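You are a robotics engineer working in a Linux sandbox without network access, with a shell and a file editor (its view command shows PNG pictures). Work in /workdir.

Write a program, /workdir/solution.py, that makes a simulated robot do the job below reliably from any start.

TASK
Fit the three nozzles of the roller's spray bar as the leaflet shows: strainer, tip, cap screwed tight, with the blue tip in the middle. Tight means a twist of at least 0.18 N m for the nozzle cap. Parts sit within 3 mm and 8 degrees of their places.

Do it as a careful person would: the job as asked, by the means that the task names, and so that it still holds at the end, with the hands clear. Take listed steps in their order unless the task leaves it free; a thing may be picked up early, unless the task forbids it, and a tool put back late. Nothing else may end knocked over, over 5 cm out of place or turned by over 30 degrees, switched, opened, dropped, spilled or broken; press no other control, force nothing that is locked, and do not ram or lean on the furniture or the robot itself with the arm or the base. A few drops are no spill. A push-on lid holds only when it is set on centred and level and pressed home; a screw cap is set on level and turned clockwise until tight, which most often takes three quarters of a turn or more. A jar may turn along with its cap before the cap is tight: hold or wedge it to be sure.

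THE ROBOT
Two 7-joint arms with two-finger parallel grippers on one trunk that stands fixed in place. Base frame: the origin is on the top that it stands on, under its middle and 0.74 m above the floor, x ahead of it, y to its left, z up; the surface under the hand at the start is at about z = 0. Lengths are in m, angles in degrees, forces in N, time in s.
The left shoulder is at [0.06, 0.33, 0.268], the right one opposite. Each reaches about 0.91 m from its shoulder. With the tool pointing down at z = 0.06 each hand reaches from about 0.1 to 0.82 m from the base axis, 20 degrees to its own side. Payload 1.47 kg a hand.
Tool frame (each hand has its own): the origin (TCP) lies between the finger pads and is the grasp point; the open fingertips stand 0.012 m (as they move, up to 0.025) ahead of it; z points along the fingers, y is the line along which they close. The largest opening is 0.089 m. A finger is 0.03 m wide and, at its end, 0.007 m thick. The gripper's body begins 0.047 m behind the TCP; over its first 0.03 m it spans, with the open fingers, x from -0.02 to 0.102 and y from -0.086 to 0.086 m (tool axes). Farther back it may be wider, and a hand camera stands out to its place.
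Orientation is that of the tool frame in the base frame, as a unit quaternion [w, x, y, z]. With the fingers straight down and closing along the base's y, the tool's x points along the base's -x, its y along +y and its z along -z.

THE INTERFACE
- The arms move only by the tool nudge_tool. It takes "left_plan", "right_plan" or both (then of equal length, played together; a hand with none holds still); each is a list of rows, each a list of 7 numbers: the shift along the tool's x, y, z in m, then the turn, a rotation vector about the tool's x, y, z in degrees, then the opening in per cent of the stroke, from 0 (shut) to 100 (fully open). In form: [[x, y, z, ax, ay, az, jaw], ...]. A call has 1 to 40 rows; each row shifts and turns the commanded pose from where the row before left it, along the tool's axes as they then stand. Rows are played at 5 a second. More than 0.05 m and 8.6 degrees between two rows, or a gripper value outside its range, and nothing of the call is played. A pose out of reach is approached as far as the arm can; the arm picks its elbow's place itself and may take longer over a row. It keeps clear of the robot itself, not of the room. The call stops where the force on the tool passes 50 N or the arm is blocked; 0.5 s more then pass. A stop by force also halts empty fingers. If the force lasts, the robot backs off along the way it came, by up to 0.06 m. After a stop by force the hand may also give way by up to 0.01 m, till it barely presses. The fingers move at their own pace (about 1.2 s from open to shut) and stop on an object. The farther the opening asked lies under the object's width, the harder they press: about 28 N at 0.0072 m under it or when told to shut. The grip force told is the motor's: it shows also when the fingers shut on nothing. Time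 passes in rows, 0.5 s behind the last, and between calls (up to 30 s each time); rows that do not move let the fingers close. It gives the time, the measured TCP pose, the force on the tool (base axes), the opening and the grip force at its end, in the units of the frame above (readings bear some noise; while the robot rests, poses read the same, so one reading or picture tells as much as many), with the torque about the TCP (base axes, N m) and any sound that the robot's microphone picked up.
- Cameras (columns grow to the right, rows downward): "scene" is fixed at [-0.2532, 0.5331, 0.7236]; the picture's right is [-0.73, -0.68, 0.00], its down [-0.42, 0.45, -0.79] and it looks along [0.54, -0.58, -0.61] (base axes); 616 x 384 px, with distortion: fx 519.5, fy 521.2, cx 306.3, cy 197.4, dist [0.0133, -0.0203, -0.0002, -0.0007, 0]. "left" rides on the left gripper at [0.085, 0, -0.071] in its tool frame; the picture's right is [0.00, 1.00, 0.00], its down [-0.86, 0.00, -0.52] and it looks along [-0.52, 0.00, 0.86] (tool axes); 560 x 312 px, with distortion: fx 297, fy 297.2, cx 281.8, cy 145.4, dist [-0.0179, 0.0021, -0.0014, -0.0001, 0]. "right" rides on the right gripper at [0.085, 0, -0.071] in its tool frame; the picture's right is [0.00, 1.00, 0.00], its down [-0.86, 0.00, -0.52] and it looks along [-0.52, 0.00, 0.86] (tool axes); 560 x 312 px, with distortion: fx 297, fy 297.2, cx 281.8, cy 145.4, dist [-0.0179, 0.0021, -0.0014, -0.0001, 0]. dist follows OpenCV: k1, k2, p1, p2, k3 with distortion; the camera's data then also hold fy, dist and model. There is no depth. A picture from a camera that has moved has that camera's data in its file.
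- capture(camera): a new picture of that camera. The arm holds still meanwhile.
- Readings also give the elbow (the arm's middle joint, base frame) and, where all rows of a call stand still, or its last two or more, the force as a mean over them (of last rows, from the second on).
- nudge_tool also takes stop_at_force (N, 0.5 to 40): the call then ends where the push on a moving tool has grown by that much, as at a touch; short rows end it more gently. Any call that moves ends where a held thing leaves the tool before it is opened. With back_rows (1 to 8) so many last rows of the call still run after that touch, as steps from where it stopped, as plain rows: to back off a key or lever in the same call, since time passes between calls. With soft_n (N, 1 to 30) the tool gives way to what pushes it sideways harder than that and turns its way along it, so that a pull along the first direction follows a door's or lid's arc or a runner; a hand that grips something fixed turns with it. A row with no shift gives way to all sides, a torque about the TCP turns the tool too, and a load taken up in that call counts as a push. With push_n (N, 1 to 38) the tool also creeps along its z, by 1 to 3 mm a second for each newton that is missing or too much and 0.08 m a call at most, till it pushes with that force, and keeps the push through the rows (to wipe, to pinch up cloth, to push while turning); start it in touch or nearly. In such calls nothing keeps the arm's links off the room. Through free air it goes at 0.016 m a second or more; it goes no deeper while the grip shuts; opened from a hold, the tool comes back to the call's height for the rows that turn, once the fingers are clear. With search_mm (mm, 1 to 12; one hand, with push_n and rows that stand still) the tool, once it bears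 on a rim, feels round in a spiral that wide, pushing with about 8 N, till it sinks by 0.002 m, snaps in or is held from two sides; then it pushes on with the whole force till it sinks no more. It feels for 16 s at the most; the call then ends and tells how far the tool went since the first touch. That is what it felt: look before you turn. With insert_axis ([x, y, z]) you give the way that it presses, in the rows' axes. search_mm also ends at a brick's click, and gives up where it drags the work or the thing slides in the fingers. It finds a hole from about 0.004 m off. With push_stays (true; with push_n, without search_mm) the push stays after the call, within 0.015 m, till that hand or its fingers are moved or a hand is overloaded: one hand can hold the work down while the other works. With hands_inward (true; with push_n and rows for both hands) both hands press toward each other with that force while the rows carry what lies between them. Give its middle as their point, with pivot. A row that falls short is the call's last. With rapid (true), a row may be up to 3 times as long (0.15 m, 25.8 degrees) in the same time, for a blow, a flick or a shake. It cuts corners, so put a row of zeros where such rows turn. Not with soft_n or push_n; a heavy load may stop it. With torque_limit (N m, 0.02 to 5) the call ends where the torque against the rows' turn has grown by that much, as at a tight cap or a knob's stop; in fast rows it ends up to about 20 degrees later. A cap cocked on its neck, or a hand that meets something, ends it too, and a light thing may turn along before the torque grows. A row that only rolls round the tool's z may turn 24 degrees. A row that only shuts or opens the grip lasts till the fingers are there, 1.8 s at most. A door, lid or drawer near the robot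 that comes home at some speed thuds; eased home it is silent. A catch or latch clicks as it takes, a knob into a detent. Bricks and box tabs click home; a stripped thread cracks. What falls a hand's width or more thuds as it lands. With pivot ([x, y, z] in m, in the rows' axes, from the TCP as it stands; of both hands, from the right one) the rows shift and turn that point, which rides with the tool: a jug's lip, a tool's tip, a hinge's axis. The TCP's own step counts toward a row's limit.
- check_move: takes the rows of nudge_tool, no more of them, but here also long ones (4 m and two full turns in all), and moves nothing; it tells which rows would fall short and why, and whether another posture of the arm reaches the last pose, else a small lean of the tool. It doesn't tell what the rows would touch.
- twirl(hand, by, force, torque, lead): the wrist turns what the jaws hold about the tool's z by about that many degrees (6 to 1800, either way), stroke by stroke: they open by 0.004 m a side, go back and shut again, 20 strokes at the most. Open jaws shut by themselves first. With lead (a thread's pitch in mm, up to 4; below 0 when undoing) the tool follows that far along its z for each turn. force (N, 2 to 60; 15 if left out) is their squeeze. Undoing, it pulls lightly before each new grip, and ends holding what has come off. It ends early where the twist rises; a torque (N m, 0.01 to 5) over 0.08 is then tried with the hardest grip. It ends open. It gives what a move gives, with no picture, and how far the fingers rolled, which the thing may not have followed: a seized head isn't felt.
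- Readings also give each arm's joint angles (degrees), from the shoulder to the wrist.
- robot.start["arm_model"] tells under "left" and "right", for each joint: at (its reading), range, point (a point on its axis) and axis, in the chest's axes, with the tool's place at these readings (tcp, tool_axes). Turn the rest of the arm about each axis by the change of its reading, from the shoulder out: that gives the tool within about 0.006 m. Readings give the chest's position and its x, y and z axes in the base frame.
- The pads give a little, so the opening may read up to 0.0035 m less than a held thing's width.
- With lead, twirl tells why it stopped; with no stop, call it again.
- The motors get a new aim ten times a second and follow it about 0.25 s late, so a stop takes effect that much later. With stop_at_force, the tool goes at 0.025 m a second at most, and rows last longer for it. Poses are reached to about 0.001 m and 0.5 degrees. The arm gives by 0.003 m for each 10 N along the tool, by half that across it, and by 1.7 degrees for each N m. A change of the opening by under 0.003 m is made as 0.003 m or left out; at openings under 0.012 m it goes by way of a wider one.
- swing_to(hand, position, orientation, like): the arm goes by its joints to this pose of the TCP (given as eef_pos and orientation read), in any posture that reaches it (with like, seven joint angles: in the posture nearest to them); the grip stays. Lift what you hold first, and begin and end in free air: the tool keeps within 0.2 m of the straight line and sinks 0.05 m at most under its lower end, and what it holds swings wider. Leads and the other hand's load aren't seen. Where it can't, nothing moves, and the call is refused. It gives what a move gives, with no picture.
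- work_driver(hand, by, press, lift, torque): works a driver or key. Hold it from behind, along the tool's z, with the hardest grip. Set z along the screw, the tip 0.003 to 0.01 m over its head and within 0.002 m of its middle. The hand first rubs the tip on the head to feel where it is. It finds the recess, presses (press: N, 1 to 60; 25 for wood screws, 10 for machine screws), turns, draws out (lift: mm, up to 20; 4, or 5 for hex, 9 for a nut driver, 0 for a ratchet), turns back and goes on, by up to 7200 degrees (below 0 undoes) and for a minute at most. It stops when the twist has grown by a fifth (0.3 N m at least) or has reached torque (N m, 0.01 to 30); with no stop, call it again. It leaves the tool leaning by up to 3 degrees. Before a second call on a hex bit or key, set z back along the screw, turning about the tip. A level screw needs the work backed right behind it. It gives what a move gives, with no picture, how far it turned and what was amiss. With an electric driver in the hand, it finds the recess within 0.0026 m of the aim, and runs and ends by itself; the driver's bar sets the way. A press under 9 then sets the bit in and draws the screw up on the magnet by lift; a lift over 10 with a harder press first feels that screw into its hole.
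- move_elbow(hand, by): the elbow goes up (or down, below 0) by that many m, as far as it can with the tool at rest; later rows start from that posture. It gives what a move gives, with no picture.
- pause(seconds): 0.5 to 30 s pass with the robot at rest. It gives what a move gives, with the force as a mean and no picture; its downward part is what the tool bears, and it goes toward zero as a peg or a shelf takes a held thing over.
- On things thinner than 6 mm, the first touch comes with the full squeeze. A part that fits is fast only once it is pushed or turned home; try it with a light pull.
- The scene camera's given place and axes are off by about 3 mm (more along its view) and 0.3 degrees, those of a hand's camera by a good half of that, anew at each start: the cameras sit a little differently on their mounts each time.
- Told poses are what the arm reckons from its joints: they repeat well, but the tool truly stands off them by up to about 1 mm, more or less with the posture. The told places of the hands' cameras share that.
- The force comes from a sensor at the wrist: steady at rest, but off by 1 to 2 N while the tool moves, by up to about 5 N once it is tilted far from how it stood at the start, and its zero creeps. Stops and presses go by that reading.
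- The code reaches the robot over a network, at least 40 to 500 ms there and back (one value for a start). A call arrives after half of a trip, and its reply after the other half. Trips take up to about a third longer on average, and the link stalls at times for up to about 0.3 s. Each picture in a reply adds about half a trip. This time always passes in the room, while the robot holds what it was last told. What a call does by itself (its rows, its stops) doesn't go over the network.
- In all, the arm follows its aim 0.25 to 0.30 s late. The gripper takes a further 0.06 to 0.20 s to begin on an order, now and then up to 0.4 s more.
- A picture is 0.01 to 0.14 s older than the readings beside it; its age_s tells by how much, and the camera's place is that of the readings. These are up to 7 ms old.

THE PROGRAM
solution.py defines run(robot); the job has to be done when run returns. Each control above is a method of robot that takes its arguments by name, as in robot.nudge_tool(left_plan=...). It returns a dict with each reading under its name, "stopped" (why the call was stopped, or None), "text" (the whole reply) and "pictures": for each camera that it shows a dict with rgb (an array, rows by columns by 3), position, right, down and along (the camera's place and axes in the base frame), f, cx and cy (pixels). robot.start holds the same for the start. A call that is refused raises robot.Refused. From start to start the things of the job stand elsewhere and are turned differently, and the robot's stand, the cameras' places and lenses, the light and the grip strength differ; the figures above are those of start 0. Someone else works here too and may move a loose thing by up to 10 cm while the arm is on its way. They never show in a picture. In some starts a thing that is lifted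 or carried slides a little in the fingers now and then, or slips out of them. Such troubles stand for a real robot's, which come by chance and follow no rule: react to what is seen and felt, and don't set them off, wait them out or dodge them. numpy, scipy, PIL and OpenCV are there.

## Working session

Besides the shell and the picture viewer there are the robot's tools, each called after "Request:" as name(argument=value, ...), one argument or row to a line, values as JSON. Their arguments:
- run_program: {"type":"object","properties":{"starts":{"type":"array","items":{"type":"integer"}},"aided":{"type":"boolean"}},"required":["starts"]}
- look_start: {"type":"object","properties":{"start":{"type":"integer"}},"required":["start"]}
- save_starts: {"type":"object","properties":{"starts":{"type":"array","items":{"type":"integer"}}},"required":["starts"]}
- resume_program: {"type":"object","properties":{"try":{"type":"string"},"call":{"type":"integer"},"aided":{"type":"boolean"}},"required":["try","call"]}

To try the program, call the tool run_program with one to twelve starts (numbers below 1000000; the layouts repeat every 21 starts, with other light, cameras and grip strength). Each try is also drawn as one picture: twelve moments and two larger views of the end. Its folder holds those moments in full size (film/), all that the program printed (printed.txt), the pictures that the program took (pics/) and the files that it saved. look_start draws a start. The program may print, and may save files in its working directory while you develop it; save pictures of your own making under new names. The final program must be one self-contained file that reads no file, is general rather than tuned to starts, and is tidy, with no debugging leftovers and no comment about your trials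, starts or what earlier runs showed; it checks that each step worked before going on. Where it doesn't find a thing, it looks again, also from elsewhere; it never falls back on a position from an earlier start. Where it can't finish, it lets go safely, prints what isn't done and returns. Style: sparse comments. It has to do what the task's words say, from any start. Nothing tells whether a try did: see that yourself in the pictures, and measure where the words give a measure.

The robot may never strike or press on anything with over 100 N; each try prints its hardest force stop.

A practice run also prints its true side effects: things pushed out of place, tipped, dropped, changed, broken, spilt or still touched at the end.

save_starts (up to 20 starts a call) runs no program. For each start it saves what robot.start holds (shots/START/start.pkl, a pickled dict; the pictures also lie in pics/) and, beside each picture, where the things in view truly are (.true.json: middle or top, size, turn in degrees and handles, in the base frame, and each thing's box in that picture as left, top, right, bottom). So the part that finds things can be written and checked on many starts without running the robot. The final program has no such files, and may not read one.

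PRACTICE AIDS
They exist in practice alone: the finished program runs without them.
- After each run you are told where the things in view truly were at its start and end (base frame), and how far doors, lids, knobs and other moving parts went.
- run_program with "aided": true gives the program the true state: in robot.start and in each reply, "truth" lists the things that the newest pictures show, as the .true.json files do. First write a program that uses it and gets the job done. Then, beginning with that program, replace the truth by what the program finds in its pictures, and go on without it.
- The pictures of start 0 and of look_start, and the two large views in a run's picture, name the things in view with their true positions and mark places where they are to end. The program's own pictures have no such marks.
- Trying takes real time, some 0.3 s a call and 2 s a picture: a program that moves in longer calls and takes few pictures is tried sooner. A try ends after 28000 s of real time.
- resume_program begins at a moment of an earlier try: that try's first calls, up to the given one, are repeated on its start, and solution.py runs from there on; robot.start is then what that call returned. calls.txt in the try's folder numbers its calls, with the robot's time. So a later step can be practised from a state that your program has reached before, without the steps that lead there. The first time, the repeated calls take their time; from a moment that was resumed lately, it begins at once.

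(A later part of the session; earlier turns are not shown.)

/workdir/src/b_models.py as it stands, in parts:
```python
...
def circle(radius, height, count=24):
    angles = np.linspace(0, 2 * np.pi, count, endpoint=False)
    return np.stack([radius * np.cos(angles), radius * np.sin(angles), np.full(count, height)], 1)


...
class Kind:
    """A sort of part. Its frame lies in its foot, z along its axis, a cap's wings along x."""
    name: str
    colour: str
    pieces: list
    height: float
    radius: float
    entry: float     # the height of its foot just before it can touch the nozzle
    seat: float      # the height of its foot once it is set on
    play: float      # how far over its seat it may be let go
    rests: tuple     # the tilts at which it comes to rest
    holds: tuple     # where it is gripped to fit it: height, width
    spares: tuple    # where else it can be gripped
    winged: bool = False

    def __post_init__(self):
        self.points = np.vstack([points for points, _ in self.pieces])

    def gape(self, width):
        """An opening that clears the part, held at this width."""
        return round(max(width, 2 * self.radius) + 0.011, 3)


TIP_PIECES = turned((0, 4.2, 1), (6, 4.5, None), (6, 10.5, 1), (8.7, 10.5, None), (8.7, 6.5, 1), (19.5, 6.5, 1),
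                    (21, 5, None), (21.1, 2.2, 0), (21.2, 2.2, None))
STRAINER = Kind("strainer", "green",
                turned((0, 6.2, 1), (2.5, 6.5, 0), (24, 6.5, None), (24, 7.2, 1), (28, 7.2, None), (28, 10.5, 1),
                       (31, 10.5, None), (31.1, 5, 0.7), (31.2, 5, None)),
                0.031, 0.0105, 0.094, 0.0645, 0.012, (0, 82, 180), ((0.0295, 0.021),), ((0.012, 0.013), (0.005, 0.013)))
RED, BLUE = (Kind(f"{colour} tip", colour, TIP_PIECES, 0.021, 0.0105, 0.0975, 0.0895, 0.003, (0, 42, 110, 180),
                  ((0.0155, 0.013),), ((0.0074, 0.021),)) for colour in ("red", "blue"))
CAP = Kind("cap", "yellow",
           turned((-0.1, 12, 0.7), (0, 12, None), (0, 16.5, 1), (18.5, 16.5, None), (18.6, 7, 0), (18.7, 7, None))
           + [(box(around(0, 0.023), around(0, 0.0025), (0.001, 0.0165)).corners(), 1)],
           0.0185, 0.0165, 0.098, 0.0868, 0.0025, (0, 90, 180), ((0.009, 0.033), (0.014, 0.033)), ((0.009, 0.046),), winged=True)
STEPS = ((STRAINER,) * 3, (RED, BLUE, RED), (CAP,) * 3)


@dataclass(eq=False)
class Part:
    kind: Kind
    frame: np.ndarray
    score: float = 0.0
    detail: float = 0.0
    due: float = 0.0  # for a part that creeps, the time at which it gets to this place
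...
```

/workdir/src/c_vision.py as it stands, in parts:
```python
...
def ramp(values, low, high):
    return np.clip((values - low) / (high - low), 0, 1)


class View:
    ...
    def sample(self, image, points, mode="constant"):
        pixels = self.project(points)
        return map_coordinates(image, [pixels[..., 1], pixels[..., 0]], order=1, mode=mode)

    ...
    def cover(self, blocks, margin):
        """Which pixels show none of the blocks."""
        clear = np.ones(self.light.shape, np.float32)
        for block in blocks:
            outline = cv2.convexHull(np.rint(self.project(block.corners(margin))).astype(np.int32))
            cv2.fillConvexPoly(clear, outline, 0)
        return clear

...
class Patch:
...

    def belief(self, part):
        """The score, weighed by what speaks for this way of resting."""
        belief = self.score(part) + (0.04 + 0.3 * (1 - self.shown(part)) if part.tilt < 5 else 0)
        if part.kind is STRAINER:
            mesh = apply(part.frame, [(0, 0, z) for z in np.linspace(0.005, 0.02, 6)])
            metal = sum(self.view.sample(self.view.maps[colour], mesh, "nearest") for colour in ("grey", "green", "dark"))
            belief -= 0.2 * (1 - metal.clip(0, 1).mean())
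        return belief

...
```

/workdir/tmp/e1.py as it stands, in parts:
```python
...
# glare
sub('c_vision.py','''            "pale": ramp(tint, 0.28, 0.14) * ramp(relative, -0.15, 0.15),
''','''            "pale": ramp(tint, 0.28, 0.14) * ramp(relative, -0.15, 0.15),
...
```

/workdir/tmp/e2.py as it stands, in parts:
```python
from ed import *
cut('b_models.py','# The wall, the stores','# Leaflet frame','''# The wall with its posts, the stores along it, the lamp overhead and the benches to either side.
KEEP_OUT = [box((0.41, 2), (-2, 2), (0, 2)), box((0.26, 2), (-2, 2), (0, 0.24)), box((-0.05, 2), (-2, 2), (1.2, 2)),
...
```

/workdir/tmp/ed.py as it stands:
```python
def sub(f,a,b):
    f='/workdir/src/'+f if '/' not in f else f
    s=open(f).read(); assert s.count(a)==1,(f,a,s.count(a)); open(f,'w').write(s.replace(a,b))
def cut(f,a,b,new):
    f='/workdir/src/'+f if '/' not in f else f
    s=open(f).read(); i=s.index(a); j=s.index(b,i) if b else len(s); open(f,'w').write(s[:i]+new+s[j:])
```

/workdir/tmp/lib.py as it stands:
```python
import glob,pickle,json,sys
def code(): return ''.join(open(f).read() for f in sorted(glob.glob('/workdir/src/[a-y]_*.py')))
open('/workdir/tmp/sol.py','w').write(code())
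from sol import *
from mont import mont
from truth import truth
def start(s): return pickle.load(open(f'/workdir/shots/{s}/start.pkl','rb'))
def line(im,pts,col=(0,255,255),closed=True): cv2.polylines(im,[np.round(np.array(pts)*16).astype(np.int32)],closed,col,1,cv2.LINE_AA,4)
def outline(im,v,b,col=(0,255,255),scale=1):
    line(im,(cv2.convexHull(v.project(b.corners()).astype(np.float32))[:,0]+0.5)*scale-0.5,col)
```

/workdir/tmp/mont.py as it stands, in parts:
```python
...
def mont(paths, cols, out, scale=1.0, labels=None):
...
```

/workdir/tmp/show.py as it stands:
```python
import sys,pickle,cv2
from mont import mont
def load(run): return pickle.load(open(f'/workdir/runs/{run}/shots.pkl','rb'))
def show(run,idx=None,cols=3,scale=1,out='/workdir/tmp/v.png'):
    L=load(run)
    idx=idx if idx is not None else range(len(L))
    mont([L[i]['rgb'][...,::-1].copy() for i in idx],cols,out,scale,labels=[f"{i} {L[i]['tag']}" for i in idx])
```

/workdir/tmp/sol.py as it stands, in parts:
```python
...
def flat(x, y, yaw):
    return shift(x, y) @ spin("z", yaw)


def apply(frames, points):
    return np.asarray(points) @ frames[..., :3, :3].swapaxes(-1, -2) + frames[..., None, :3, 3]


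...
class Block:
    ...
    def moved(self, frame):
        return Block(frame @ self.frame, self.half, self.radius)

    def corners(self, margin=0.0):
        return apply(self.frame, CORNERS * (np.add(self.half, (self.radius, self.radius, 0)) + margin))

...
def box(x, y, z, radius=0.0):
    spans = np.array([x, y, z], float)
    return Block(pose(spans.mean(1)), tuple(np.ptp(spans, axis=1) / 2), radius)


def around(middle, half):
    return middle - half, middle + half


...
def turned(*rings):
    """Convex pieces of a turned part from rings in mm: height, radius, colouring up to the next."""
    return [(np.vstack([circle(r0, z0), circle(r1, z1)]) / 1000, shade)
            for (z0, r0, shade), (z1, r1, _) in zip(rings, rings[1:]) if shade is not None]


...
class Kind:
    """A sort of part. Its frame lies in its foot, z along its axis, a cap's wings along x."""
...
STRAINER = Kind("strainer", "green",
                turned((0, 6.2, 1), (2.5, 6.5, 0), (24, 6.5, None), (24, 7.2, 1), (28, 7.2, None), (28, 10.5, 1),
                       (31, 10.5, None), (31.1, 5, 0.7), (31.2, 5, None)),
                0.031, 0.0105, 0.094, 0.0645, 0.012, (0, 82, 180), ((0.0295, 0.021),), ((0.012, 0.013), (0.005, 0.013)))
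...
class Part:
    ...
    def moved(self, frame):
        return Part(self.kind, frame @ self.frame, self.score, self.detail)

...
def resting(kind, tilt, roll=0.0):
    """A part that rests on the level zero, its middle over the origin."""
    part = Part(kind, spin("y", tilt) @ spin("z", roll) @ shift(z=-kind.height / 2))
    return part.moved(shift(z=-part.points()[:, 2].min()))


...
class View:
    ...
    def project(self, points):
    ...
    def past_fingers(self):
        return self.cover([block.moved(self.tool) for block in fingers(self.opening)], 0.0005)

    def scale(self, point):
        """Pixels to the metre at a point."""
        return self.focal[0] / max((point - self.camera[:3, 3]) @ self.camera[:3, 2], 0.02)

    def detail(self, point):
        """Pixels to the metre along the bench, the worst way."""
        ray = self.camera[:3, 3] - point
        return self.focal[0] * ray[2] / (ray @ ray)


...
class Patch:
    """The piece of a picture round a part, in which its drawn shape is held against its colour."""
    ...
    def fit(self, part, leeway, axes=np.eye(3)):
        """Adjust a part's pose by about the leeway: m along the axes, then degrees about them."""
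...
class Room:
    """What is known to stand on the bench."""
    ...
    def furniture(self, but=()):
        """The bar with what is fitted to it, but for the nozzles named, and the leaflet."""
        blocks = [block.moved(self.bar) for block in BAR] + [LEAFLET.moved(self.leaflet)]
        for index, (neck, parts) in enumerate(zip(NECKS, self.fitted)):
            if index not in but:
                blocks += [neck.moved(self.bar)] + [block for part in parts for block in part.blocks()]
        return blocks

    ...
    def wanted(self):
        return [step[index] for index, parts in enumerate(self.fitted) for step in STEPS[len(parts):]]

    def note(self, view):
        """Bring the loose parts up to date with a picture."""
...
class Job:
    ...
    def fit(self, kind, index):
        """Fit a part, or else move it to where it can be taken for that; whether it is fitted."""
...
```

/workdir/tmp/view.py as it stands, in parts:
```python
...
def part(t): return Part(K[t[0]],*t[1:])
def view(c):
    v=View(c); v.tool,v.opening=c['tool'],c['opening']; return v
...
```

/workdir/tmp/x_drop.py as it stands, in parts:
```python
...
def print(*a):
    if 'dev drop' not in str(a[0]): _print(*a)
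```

Request:
run_program(
  starts=[1,16,20],
  aided=true,
)

```text
start 1: the program ran to its end; ended at 2840 s after 1339 calls; force stops 0; side effects: none; picture: runs/028_start1/film.png
truly, at the start (base frame, m): nozzle strainer middle [0.175, 0.009, 0.016], turned 90.0 degrees; red spray tip middle [0.588, -0.273, 0.011], turned 123.0 degrees; nozzle strainer middle [0.061, 0.136, 0.016], turned 164.0 degrees; blue spray tip middle [0.449, -0.399, 0.01], turned 112.0 degrees; nozzle strainer middle [0.331, -0.31, 0.016], turned -161.0 degrees; red spray tip middle [0.448, -0.527, 0.011], turned 134.0 degrees; nozzle cap middle [0.364, -0.233, 0.009], turned 89.0 degrees; nozzle cap middle [0.256, -0.224, 0.009], turned -159.0 degrees; nozzle cap middle [0.11, -0.235, 0.009], turned 166.0 degrees; spray bar leaflet middle [0.583, 0.001, 0.133], turned -65.0 degrees
truly, at the end (base frame, m): 
Trying again: the strainer was not gripped as meant. @26
Trying again: the strainer was not gripped as meant. @33
Trying again: the strainer was not gripped as meant. @40
Trying again: the strainer does not keep its place. @52
Trying again: the strainer was not gripped as meant. @59
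Trying again: the strainer was not gripped as meant. @66
Trying again: the strainer was not gripped as meant. @73
Trying again: the strainer was not gripped as meant. @80
Trying again: the strainer was not gripped as meant. @87
Trying again: the strainer was not gripped as meant. @122
Trying again: the strainer was not gripped as meant. @126
Trying again: the blue tip was not gripped as meant. @195
Trying again: the cap was not gripped as meant. @249
Trying again: the cap slid in the fingers. @259

start 16: the program ran to its end; ended at 2700 s after 1422 calls; force stops 0; side effects: none; picture: runs/028_start16/film.png
truly, at the start (base frame, m): nozzle strainer middle [0.012, 0.164, 0.016], turned 100.0 degrees; red spray tip middle [0.082, -0.145, 0.011], turned -94.0 degrees; nozzle strainer middle [0.227, 0.051, 0.016], turned 36.0 degrees; blue spray tip middle [0.248, -0.153, 0.011], turned 3.0 degrees; nozzle strainer middle [0.247, 0.184, 0.016], turned 136.0 degrees; red spray tip middle [0.319, -0.3, 0.011], turned -82.0 degrees; nozzle cap middle [0.325, 0.27, 0.009], turned 80.0 degrees; nozzle cap middle [0.172, -0.099, 0.009], turned -154.0 degrees; nozzle cap middle [0.131, 0.046, 0.009], turned 124.0 degrees; spray bar leaflet middle [0.527, 0.09, 0.133], turned -100.0 degrees; hose clips box middle [0.665, 0.47, 0.045], turned -84.0 degrees
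truly, at the end (base frame, m): red spray tip middle [0.33, -0.115, 0.1], turned 170.0 degrees; nozzle strainer middle [0.33, 0.115, 0.08], turned -171.0 degrees; blue spray tip middle [0.33, 0.0, 0.1], turned -45.0 degrees; red spray tip middle [0.329, 0.115, 0.1], turned 89.0 degrees; nozzle cap middle [0.33, 0.0, 0.096], turned -4.0 degrees; nozzle cap middle [0.33, -0.115, 0.096], turned -150.0 degrees; nozzle cap middle [0.24, 0.06, 0.009], turned 90.0 degrees
Trying again: the strainer was not gripped as meant. @41
Trying again: the strainer was not gripped as meant. @46
Trying again: the strainer was not gripped as meant. @57
Trying again: the fingers met something beside the red tip. @109
Trying again: the cap did not go onto the nozzle. @166
Trying again: the cap did not go onto the nozzle. @173
Trying again: the cap did not go onto the nozzle. @180
Trying again: the cap did not go onto the nozzle. @187
Trying again: the cap did not go onto the nozzle. @194
Trying again: the cap did not go onto the nozzle. @201
Trying again: the cap did not go onto the nozzle. @208
Trying again: the cap did not go onto the nozzle. @215
Trying again: the cap did not go onto the nozzle. @222
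Trying again: the cap did not go onto the nozzle. @229

start 20: the program ran to its end; ended at 5321 s after 2882 calls; force stops 0; side effects: none; picture: runs/028_start20/film.png
truly, at the start (base frame, m): nozzle strainer middle [0.573, 0.423, 0.016], turned -143.0 degrees; red spray tip middle [0.162, -0.01, 0.011], turned 28.0 degrees; nozzle strainer middle [0.326, 0.14, 0.016], turned -3.0 degrees; blue spray tip middle [0.347, 0.042, 0.011], turned 87.0 degrees; nozzle strainer middle [0.598, 0.207, 0.016], turned -68.0 degrees; red spray tip middle [0.204, -0.091, 0.011], turned -60.0 degrees; nozzle cap middle [0.285, 0.184, 0.009], turned -71.0 degrees; nozzle cap middle [0.32, 0.251, 0.009], turned 174.0 degrees; nozzle cap middle [0.041, 0.102, 0.009], turned 152.0 degrees; spray bar leaflet middle [0.57, -0.019, 0.133], turned -134.0 degrees
truly, at the end (base frame, m): nozzle strainer middle [0.374, 0.12, 0.08], turned -140.0 degrees; red spray tip middle [0.293, 0.038, 0.1], turned -150.0 degrees; nozzle strainer middle [0.293, 0.038, 0.08], turned 126.0 degrees; blue spray tip middle [0.375, 0.12, 0.1], turned 51.0 degrees; nozzle strainer middle [0.372, 0.258, 0.009], turned -155.0 degrees; red spray tip middle [0.204, -0.091, 0.011], turned -60.0 degrees; nozzle cap middle [0.374, 0.12, 0.096], turned -173.0 degrees; nozzle cap middle [0.32, 0.251, 0.009], turned 174.0 degrees; nozzle cap middle [0.041, 0.102, 0.009], turned 152.0 degrees
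Trying again: the strainer slid in the fingers. @26
Trying again: no strainer was found. @70
Trying again: no strainer was found. @88
Trying again: no strainer was found. @109
Trying again: no strainer was found. @136
Trying again: no strainer was found. @155
Trying again: no strainer was found. @175
Trying again: no strainer was found. @195
Trying again: no strainer was found. @215
Trying again: no strainer was found. @235
Trying again: no strainer was found. @270
Trying again: no strainer was found. @288
Trying again: no strainer was found. @307
Trying again: no strainer was found. @326
```

```bash
cd /workdir; cat > tmp/story.py <<'EOF'
import re,sys
run=sys.argv[1]; a=int(sys.argv[2]) if len(sys.argv)>2 else 0; b=int(sys.argv[3]) if len(sys.argv)>3 else 9999
L=open(f'/workdir/runs/{run}/log.txt').read().split('\n'); pic=0; out=''; seen={}; 
for i,l in enumerate(L):
    m=re.match(r'\s+pic (\d+) ',l)
    if m: pic=int(m.group(1))
    m=re.match(r'\s+\+ pic (\d+) (.*?) \[(.*?)\] tilt (\d+) yaw (\S+) sc (\S+)(?: \| err\(tool\) \[(.*?)\] tilt (\d+))?',l)
    if m and int(m.group(1))>=pic-1: seen.setdefault(m.group(2),[]).append(m)
    if not a<=pic<=b: continue
    m=re.match(r' > take (\w+) (.*?) *$',l)
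    if m:
        c=re.search(r'\[(.*?)\]',L[i+1].split('nudge')[-1]); p=[float(x) for x in c.group(1).split()] if c else [0,0,0]
        ms=[x for x in seen.get(m.group(2),[]) if int(x.group(1))>=pic-1]
        s=''
        if ms:
            x=min(ms[::-1],key=lambda x:(-int(x.group(1)),sum((float(u)-v)**2 for u,v in zip(x.group(3).split()[:2],p))))
            e=x.group(7) and sum(float(u)**2 for u in x.group(7).split())**.5
            s='%s t%s/%s e%.0f sc%s'%([round(float(u)) for u in x.group(3).split()[:2]],x.group(4),x.group(8),e or 0,x.group(6))
        w=[re.search(r' w (\S+)',k).group(1) for k in L[i+1:i+4] if ' nudge 1 ' in k][:1]
        out+='\n@%d %s %s %s %s w%s'%(pic,m.group(1)[0].upper(),m.group(2),mode,s,*(w or ['?']))
    if l.startswith(' > pick'): mode='fit' if 'fitting' in l else 'shift'
    if l.startswith(' > put_down'): out+=' put'
    if l.startswith(' > set_on'): out+=' set'
    if l.startswith(' > stroke'): out+=' s'
    if l.startswith(' DROP'): out+=' DROP'
    if 'left the tool' in l and l.startswith('   c'): out+=' SLIP'
    if l.startswith(('Trying','Not done','All three')): out+=' !'+l.replace('Trying again: ','').replace('the ','')[:44]
print(out)
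EOF
python tmp/story.py 028_start1 | cut -c1-130
```

```text
@17 L strainer fit [175, 9] t0/0 e1 sc0.83 w20.8 DROP
@25 L strainer shift [337, -306] t0/180 e2 sc0.71 w14.8 !strainer was not gripped as meant.
@32 L strainer shift [337, -306] t0/180 e2 sc0.69 w14.8 !strainer was not gripped as meant.
@39 L strainer shift [337, -306] t0/180 e3 sc0.69 w14.8 !strainer was not gripped as meant. !strainer does not keep its place.
@58 L strainer shift [336, -305] t0/180 e2 sc0.70 w14.8 !strainer was not gripped as meant.
@65 L strainer shift [336, -305] t0/180 e2 sc0.70 w14.8 !strainer was not gripped as meant.
@72 L strainer shift [336, -306] t0/180 e1 sc0.70 w14.8 !strainer was not gripped as meant.
@79 L strainer shift [335, -305] t0/180 e2 sc0.70 w14.8 !strainer was not gripped as meant.
@86 L strainer shift [335, -305] t0/180 e2 sc0.71 w14.8 !strainer was not gripped as meant.
@94 L strainer shift [334, -307] t180/180 e1 sc0.76 w14.8 put
@103 R strainer shift [366, -438] t82/84 e2 sc0.80 w20.4 SLIP
@108 R strainer shift [368, -484] t82/83 e5 sc0.82 w20.4 put
@111 R strainer fit [389, -482] t0/0 e1 sc0.87 w20.8 set
@116 R strainer fit [61, 136] t0/0 e1 sc0.83 w20.8 DROP
@121 L strainer shift [226, -67] t0/83 e15 sc0.57 w12.7 !strainer was not gripped as meant.
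@125 L strainer shift [225, -67] t0/83 e15 sc0.57 w12.3 !strainer was not gripped as meant.
@129 R strainer shift [238, -72] t82/83 e1 sc0.69 w34.8 put
@135 R strainer shift [325, -333] t82/83 e2 sc0.89 w20.8 put
@138 L strainer fit [270, -133] t0/0 e1 sc0.84 w20.8 set
@148 R strainer shift  w20.4 put
@151 R strainer fit [380, -455] t0/0 e1 sc0.85 w20.8 DROP
@158 L strainer shift [352, -267] t82/83 e1 sc0.65 w20.8 put
@163 L strainer shift [282, -126] t82/84 e1 sc0.55 w20.4 put
@166 R strainer fit [378, -450] t0/0 e1 sc0.85 w20.8 set
@170 R red tip fit [588, -274] t0/0 e1 sc0.94 w12.7 DROP
@173 R red tip fit [447, -527] t0/0 e1 sc0.95 w12.7 set
@178 R blue tip fit [448, -400] t42/42 e1 sc0.87 w12.7 DROP
@185 R blue tip shift [156, -403] t110/111 e1 sc0.83 w22.4 put
@190 R blue tip shift [380, -453] t110/110 e1 sc0.79 w20.4 put
@194 R blue tip fit  w4.4 !blue tip was not gripped as meant.
@201 L blue tip shift [380, -325] t42/42 e2 sc0.93 w21.2 put
@208 L blue tip shift [269, -141] t42/42 e1 sc0.88 w12.7 put
@211 R blue tip fit [396, -439] t0/0 e2 sc0.91 w12.7 set
@248 L cap shift [109, -235] t0/0 e1 sc0.91 w25.2 !cap was not gripped as meant.
@251 L cap shift [110, -235] t0/0 e1 sc0.92 w32.8 put
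@254 L cap fit [270, -141] t0/0 e1 sc0.92 w32.8 DROP
@257 L cap fit [369, -228] t0/0 e1 sc0.87 w32.8 set !cap slid in fingers. put
@261 L cap fit [380, -226] t0/0 e1 sc0.92 w32.8 set
@265 L cap fit [296, -188] t0/0 e1 sc0.92 w32.8 DROP
@268 L cap fit [248, -224] t0/None e0 sc0.90 w32.8 set !Not done: nozzle 3 lacks its red tip, cap.
```

```bash
cd /workdir; python tmp/story.py 028_start16 0 182 | cut -c1-120; python tmp/story.py 028_start20 0 72 | cut -c1-120; python tmp/story.py 028_start20 330 999 | grep -v "^$" | cut -c1-120 | head -12;  cd tmp; python - <<'EOF'
from view import *
def tr(run,k,key):
    for t in load(run)[k]['truth']:
        if key in t['name']: print(run,k,t['name'],t['centre'],t['tilt'])
L=load('028_start1')
for k in (170,172,173,214,220,230): tr('028_start1',k,'red')
EOF
```

```text
@23 R strainer fit [248, 184] t0/0 e1 sc0.84 w20.9 DROP
@26 R strainer fit [12, 163] t0/0 e1 sc0.84 w20.4 set
@40 R strainer shift [239, 25] t82/83 e0 sc0.66 w12.7 !strainer was not gripped as meant.
@45 R strainer shift [239, 25] t82/83 e0 sc0.66 w13.2 !strainer was not gripped as meant.
@56 R strainer shift [242, 16] t0/83 e11 sc0.61 w12.5 !strainer was not gripped as meant.
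@65 R strainer shift [239, 25] t82/83 e1 sc0.63 w20.9 put
@68 R strainer fit [257, -56] t0/0 e1 sc0.84 w20.9 DROP
@71 R strainer fit [239, 25] t82/83 e0 sc0.77 w20.9 set
@85 L strainer shift  w20.9 put
@89 L strainer fit [260, -99] t0/0 e1 sc0.85 w20.9 DROP
@94 L strainer shift [231, -4] t82/83 e2 sc0.78 w20.9 put
@97 L strainer fit [236, 62] t0/0 e1 sc0.87 w20.9 set
@101 L red tip fit [82, -145] t0/0 e1 sc0.94 w12.7 DROP
@108 L red tip shift [131, 2] t42/42 e1 sc0.93 w? !fingers met something beside red tip.
@113 L red tip shift [121, 10] t42/42 e1 sc0.91 w20.9 put
@117 L red tip fit [240, 60] t42/42 e1 sc0.94 w12.7 set
@121 L blue tip fit [247, -152] t0/0 e1 sc0.91 w12.7 DROP
@124 L blue tip fit [240, -69] t42/42 e1 sc0.77 w13.2 set
@128 L red tip fit [319, -300] t0/0 e1 sc0.94 w12.7 DROP
@133 L red tip shift [233, -95] t110/111 e1 sc0.79 w20.9 put
@138 L red tip shift [260, -80] t42/42 e1 sc0.93 w12.7 put
@141 L red tip fit [240, 60] t0/0 e1 sc0.94 w12.7 set
@145 L cap fit [325, 270] t0/0 e1 sc0.93 w32.9 DROP
@148 L cap fit [171, -99] t0/0 e1 sc0.88 w32.9 set
@152 L cap fit [223, -120] t0/174 e2 sc0.68 w33.1 DROP
@154 L cap fit [215, -79] t0/0 e1 sc0.89 w32.9 set
@158 L cap fit [130, 47] t0/0 e1 sc0.83 w32.9 DROP
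@161 L cap fit [187, -103] t0/None e0 sc0.68 w32.9 set !cap did not go onto nozzle. put
@168 L cap fit [238, 60] t0/None e0 sc0.67 w32.9 set !cap did not go onto nozzle. put
@175 L cap fit [240, 60] t0/180 e1 sc0.67 w32.9 set !cap did not go onto nozzle. put
@182 L cap fit [239, 60] t0/180 e1 sc0.68 w32.9 set

@17 R strainer fit [326, 140] t0/0 e1 sc0.85 w20.6 DROP
@21 R strainer shift [257, 124] t82/83 e0 sc0.58 w20.6 put
@24 L strainer fit [370, 463] t0/0 e1 sc0.86 w20.6 set !strainer slid in fingers. put
@28 L strainer fit [394, 440] t0/0 e1 sc0.86 w20.6 set
@32 L strainer fit [599, 207] t0/0 e1 sc0.85 w20.6 DROP
@37 R strainer shift [224, 168] t82/83 e1 sc0.71 w20.6 put
@41 L strainer fit [573, 424] t0/0 e1 sc0.85 w20.6 set !no strainer was found.
 !no strainer was found. !no strainer was found.
@364 R red tip fit [162, -10] t0/0 e1 sc0.92 w12.9 DROP
@370 R red tip shift [156, 104] t42/42 e1 sc0.79 w20.6 put
@374 R red tip fit [312, 381] t42/42 e1 sc0.90 w12.9 set
@378 R blue tip fit [347, 42] t0/0 e1 sc0.61 w12.9 DROP
@383 R blue tip shift [144, -7] t110/111 e1 sc0.84 w20.6 put
@387 L blue tip fit [382, 484] t42/42 e2 sc0.91 w12.9 set
@391 R cap fit [286, 184] t0/0 e1 sc0.91 w32.9 DROP
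@394 R cap fit [224, 94] t0/None e0 sc0.78 w32.9 set !cap did not go onto nozzle. put
@401 R cap fit [270, 170] t0/180 e1 sc0.77 w32.9 set !cap did not go onto nozzle. put
@408 R cap fit [268, 170] t0/180 e1 sc0.78 w32.9 set !cap did not go onto nozzle. put
@415 R cap fit [270, 169] t0/180 e1 sc0.78 w32.9 set !cap did not go onto nozzle. put
028_start1 170 red spray tip [0.588, -0.273, 0.011] 0
028_start1 170 red spray tip [0.448, -0.527, 0.011] 0
028_start1 172 red spray tip [0.119, -0.277, 0.009] 111
028_start1 172 red spray tip [0.448, -0.527, 0.011] 0
028_start1 173 red spray tip [0.119, -0.277, 0.009] 111
028_start1 173 red spray tip [0.448, -0.527, 0.011] 0
028_start1 214 red spray tip [0.119, -0.277, 0.009] 111
028_start1 214 red spray tip [0.456, -0.202, 0.1] 0
028_start1 220 red spray tip [0.119, -0.277, 0.009] 111
028_start1 220 red spray tip [0.456, -0.202, 0.1] 0
028_start1 230 red spray tip [0.119, -0.277, 0.009] 111
028_start1 230 red spray tip [0.456, -0.202, 0.1] 0
```

```bash
cd /workdir/tmp; cat > crop.py <<'EOF'
"""crop.py run:pic:key ... -> crops round true things"""
from view import *
ims=[];lab=[];C={}
for a in sys.argv[1:]:
    run,ks,key,*xy=a.split(':'); L=C.setdefault(run,None) or load(run); C[run]=L
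    for k in map(int,ks.split(',')):
        c=L[k]; v=view(c)
        T=[t for t in c['truth'] if key in t['name'] and t['centre'][2]<0.04]
        if xy: p=np.array([*map(float,xy[0].split(',')),10])/1e3; t={'tilt':'?'}
        elif not T: continue
        else: t=max(T,key=lambda t:(t['tilt']>20,v.detail(np.array(t['centre'])))); p=np.array(t['centre'])
        S=min(6,200/(0.06*v.scale(p))); im=cv2.resize(v.rgb[...,::-1],None,fx=S,fy=S,interpolation=cv2.INTER_CUBIC)
        ims.append(cv2.getRectSubPix(im,(210,210),tuple((v.project(p)+0.5)*S))); lab.append(f"{run[-2:]}:{k} t{t['tilt']}")
mont(ims,6,'/workdir/tmp/v.png',labels=lab)
EOF
python crop.py 028_start16:150,151,152,174,175:cap 028_start20:400,401:cap 028_start16:144,145,147,148,154:cap 028_start1:22,24,25,93,94,120,121,129:strainer 028_start16:39,40,55,56:strainer 028_start20:44,45,46,47,48,50:strainer:372,258
```

```text
(no output)
```

View /workdir/tmp/v.png

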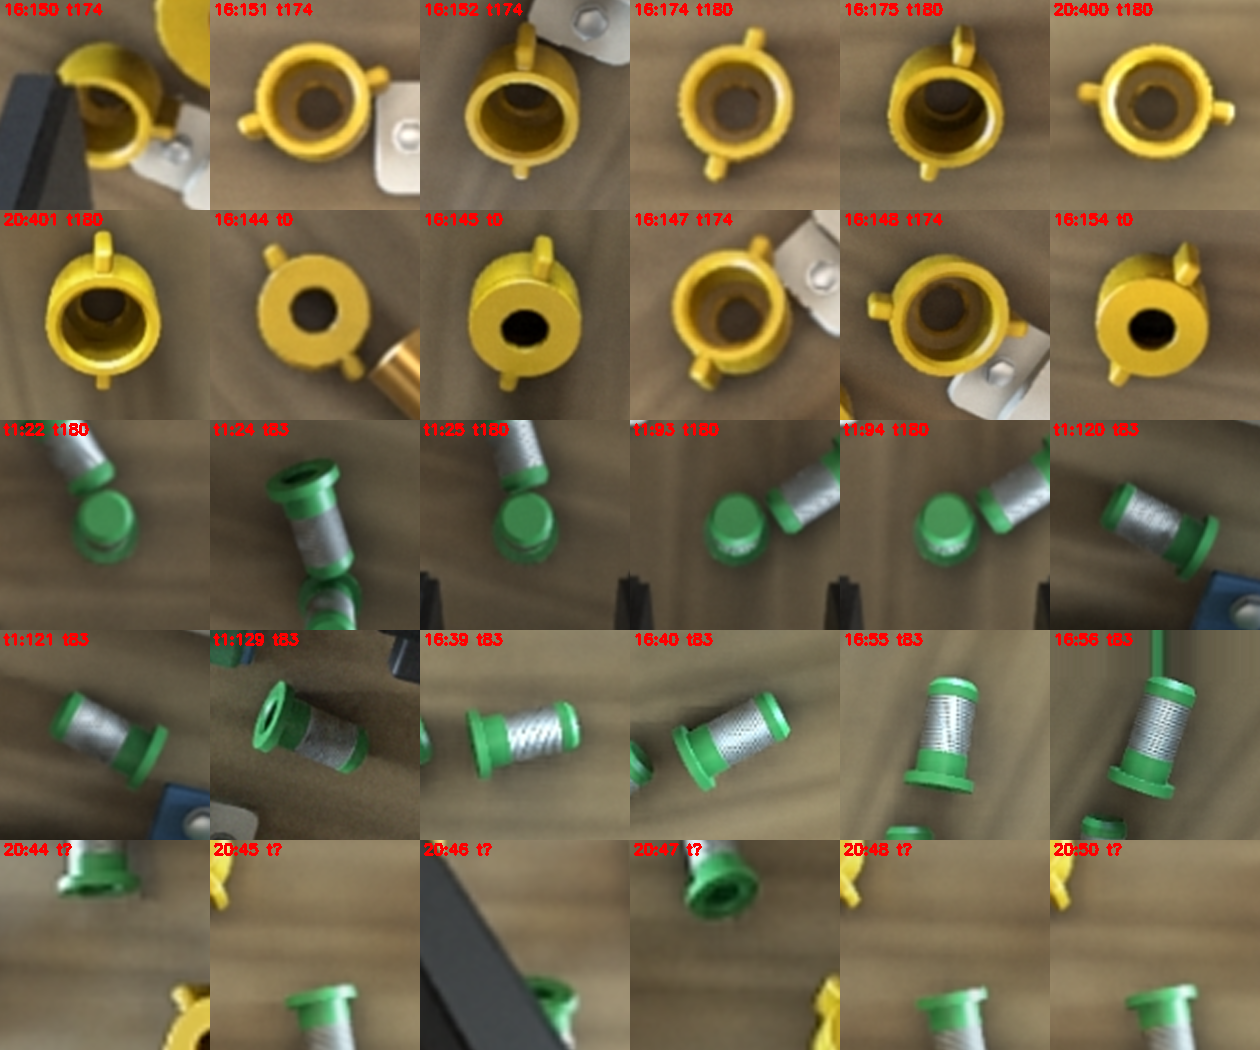

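```bash
cd /workdir/tmp; cat > trk.py <<'EOF'
from view import *
import re
run,key,a,b=sys.argv[1],sys.argv[2],int(sys.argv[3]),int(sys.argv[4])
L=load(run); T={int(l.split()[0]):float(l.split()[1]) for l in open(f'/workdir/runs/{run}/calls.txt')}
out=[];last=None
for k in range(a,min(b,len(L))):
    ts=[t for t in L[k]['truth'] if key in t['name'] and t['tilt']>20 and t['tilt']<170 and t['centre'][2]<0.03]
    s=' '.join('%d,%d'%tuple(np.round(np.array(t['centre'][:2])*1e3)) for t in ts)
    if s and s!=last: out.append('%d(%.0fs) %s'%(k,T[L[k]['call']],s)); last=s
print(' | '.join(out[:int(sys.argv[5]) if len(sys.argv)>5 else 30]))
EOF
python trk.py 028_start20 strainer 18 360 45; echo; python trk.py 028_start16 strainer 24 98 40; echo; python trk.py 028_start1 strainer 18 165 40
```

```text
18(150s) 257,124 | 33(340s) 223,169 | 39(390s) 396,240 | 252(2673s) 372,258

24(179s) 239,25 233,69 | 66(427s) 239,25 | 90(656s) 233,-4

18(164s) 326,-334 | 96(837s) 367,-439 326,-334 | 104(903s) 373,-483 326,-334 | 109(942s) 326,-334 | 117(1070s) 238,-72 326,-334 | 130(1209s) 326,-334 | 131(1232s) 382,-453 326,-334 | 136(1308s) 382,-453 | 152(1529s) 352,-268 | 160(1615s) 282,-126
```

```bash
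cd /workdir/tmp; cat > t18.py <<'EOF'
from view import *
S=[]
for run,ks in (('028_start16',(39,40,55,56,65,71,94)),('028_start1',(103,120,121,129,135,158)),('028_start20',(20,21,36,37,45))):
    L=load(run)
    for k in ks:
        c=L[k]; v=view(c); T=[t for t in c['truth'] if 'strainer' in t['name'] and 20<t['tilt']<170]
        if not T: continue
        t=max(T,key=lambda t:v.detail(np.array(t['centre']))); p=np.array(t['centre'])
        if v.detail(p)<900: continue
        P=Patch(v,v.maps['green'],v.past_fingers(),p)
        q=max((P.fit(resting(STRAINER,82).moved(flat(*p[:2],y)),(0.003,0.003,0,0,0,20)) for y in range(0,360,30)),key=lambda q:q.score)
        S.append((P,q))
print(len(S),np.round([q.score for P,q in S],2))
for a,b,rc in product((2.5,4,5),(20,21,22,24),(6.8,7.2)):
    K=Kind('s','green',turned((0,5.8,1),(1,6.6,1),(a,6.6,None),(a,6.3,0),(b,6.3,None),(b,rc,1),(28,rc,None),(28,10.5,1),(31,10.5,None),(31.1,5,0.7),(31.2,5,None)),0.031,0.0105,0,0,0,(),(),())
    print(a,b,rc,'%.3f'%np.mean([P.fit(Part(K,q.frame),(0.003,0.003,0,0,0,20)).score for P,q in S]),end=' | ')
EOF
python t18.py
```

```text
17 [0.58 0.55 0.61 0.57 0.57 0.82 0.8  0.62 0.62 0.69 0.   0.64 0.57 0.58
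 0.71 0.71 0.55]
2.5 20 6.8 0.702 | 2.5 20 7.2 0.712 | 2.5 21 6.8 0.692 | 2.5 21 7.2 0.704 | 2.5 22 6.8 0.661 | 2.5 22 7.2 0.672 | 2.5 24 6.8 0.592 | 2.5 24 7.2 0.600 | 4 20 6.8 0.744 | 4 20 7.2 0.754 | 4 21 6.8 0.738 | 4 21 7.2 0.751 | 4 22 6.8 0.707 | 4 22 7.2 0.720 | 4 24 6.8 0.638 | 4 24 7.2 0.647 | 5 20 6.8 0.749 | 5 20 7.2 0.758 | 5 21 6.8 0.756 | 5 21 7.2 0.769 | 5 22 6.8 0.730 | 5 22 7.2 0.742 | 5 24 6.8 0.661 | 5 24 7.2 0.669 | 
```

```bash
cd /workdir/tmp; python - <<'EOF'
from ed import *
cut('b_models.py','TIP_PIECES = turned','STEPS =','''STRAINER = Kind(
    "strainer", "green",
    turned((0, 5.8, 1), (1, 6.6, 1), (4.8, 6.6, None), (4.8, 6.3, 0), (20.8, 6.3, None), (20.8, 7.2, 1), (28, 7.2, None),
           (28, 10.5, 1), (31, 10.5, None), (31.1, 5, 0.7), (31.2, 5, None)),
    height=0.031, radius=0.0105, entry=0.094, seat=0.0645, play=0.012, rests=(0, 82, 180),
    holds=((0.0295, 0.021),), spares=((0.012, 0.013), (0.005, 0.013)), mouth=(0.031, 0.008, 0.0025))
RED, BLUE = (Kind(
    f"{colour} tip", colour,
    turned((0, 4.2, 1), (6, 4.5, None), (6, 10.5, 1), (8.7, 10.5, None), (8.7, 6.5, 1), (19.5, 6.5, 1), (21, 5, None),
           (21.1, 2.2, 0), (21.2, 2.2, None)),
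    height=0.021, radius=0.0105, entry=0.0975, seat=0.0895, play=0.003, rests=(0, 42, 110, 180),
    holds=((0.0155, 0.013),), spares=((0.0074, 0.021),)) for colour in ("red", "blue"))
CAP = Kind(
    "cap", "yellow",
    turned((-0.1, 12, 0.7), (0, 12, None), (0, 16.5, 1), (18.5, 16.5, None), (18.6, 7, 0), (18.7, 7, None))
    + [(box(around(0, 0.023), around(0, 0.0025), (0.001, 0.0165)).corners(), 1)],
    height=0.0185, radius=0.0165, entry=0.098, seat=0.0868, play=0.0025, rests=(0, 90, 180),
    holds=((0.009, 0.033), (0.014, 0.033)), spares=((0.009, 0.046),), mouth=(0, 0.0148, 0.0105), winged=True)
''')
sub('b_models.py','''    winged: bool = False
''','''    mouth: tuple = ()  # its open end: height, a radius on the rim, a radius inside
    winged: bool = False
''')
sub('c_vision.py','''        if part.kind is STRAINER:
''','''        if part.kind.mouth and (part.tilt < 5 if part.kind.mouth[0] else part.tilt > 175):
            belief += 0.3 * (ramp(self.hollow(part), 0.08, 0.3) - 0.5)
        if part.kind is STRAINER:
''')
sub('c_vision.py','''    def belief(self, part):''','''    def hollow(self, part):
        """How much darker the inside of a part's mouth looks than its rim."""
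        height, *radii = part.kind.mouth
        rim, inside = (self.view.sample(self.view.light, apply(part.frame, circle(radius, height)), "nearest")
                       for radius in radii)
        return np.median(rim - inside)

    def belief(self, part):''')
EOF
cat > t19.py <<'EOF'
from view import *
import collections, multiprocessing as mp
KINDS={'nozzle strainer':STRAINER,'red spray tip':RED,'blue spray tip':BLUE,'nozzle cap':CAP}
def job(a):
    run,lo,hi,step=a; L=load(run); res=[]
    for k in range(lo,min(hi,len(L)),step):
        c=L[k]
        if c['tag'] not in('look_from','pick','sight') or 4<=k<16 or c['bar'] is None: continue
        room=Room(L[min(len(L)-1,20)]['bar'],c['leaflet']); room.fitted=[[part(t) for t in f] for f in c['fitted']]
        T=[t for t in c['truth'] if t['name'] in KINDS and t['centre'][2]<0.04]
        v=view(c); room.note(v); clear=v.past_fingers()*v.cover(room.furniture(),0.001)
        for t in T:
            p0=np.array(t['centre']); det=v.detail(p0)
            if KINDS[t['name']] not in room.wanted() or det<600 or v.sample(clear,p0+circle(0.018,0)).mean()<0.9: continue
            ps=[p for p in room.loose if p.kind is KINDS[t['name']] and norm(p.middle-p0)<0.02]
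            p=min(ps,key=lambda p:norm(p.middle-p0)) if ps else None
            st='miss' if p is None else 'ok' if abs(p.tilt-t['tilt'])<10 and norm(p.middle-p0)<0.005 else 'as%.0f'%p.tilt
            h=Patch(v,v.maps[p.kind.colour],clear,p.middle).hollow(p) if p and p.kind.mouth else 0
            res.append((t['name'].split()[-1],min((0,42,83,110,180),key=lambda r:abs(r-t['tilt'])),det>950,st,f'{run[-2:]}:{k}',p.score if p else 0,h))
    return res
jobs=[]
for a in sys.argv[1:]:
    run,lo,hi,step=(a.split(':')+['0','999','1'])[:4] if ':' not in a else a.split(':'); lo,hi,step=int(lo),int(hi),int(step); mid=(lo+min(hi,len(load(run))))//2; jobs+=[(run,lo,mid,step),(run,mid,hi,step)]
R=sum(mp.Pool(2).map(job,jobs,1),[]); G=collections.defaultdict(list)
for r in R: G[r[:3]].append(r)
for g in sorted(G):
    rs=G[g]; ok=[r for r in rs if r[3]=='ok']; bad=[r for r in rs if r[3]!='ok']
    print(g,len(ok),'/',len(rs),'sc',np.percentile([r[5] for r in ok] or [0],(3,50)).round(2),'hollow',np.percentile([r[6] for r in ok] or [0],(2,50,98)).round(2),' '.join(r[4]+r[3] for r in bad[:7]))
EOF
time python t19.py 028_start16:0:200:2 028_start20:0:60:1 028_start20:360:420:1 028_start1:0:270:3 023_start8:0:113:2 023_start2:0:90:2
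```

```text
('cap', 0, np.False_) 116 / 116 sc [0.79 0.9 ] hollow [-0.22 -0.09  0.1 ] 
('cap', 0, np.True_) 110 / 110 sc [0.83 0.89] hollow [-0.17 -0.01  0.04] 
('cap', 180, np.True_) 13 / 13 sc [0.61 0.67] hollow [0.74 0.91 1.18] 
('strainer', 0, np.False_) 19 / 19 sc [0.77 0.8 ] hollow [0.86 1.27 1.52] 
('strainer', 0, np.True_) 28 / 28 sc [0.82 0.85] hollow [0.91 1.36 1.79] 
('strainer', 83, np.False_) 16 / 16 sc [0.71 0.82] hollow [-0.08  0.08  1.08] 
('strainer', 83, np.True_) 62 / 98 sc [0.71 0.82] hollow [-0.17  0.17  1.18] 16:30miss 16:30as180 16:34miss 16:34as180 16:44miss 16:44as180 16:46miss
('strainer', 180, np.True_) 25 / 26 sc [0.7  0.74] hollow [-0.66 -0.07  0.08] t1:18miss
('tip', 0, np.False_) 42 / 43 sc [0.72 0.91] hollow [0. 0. 0.] 20:52miss
('tip', 0, np.True_) 42 / 42 sc [0.72 0.92] hollow [0. 0. 0.] 
('tip', 42, np.False_) 26 / 26 sc [0.87 0.93] hollow [0. 0. 0.] 
('tip', 42, np.True_) 37 / 40 sc [0.77 0.9 ] hollow [0. 0. 0.] t1:204as110 t8:64as110 t8:68as110
('tip', 110, np.False_) 3 / 3 sc [0.76 0.84] hollow [0. 0. 0.] 
('tip', 110, np.True_) 23 / 23 sc [0.65 0.92] hollow [0. 0. 0.] 
real	1m5.187s
user	2m7.035s
sys	0m0.977s
```

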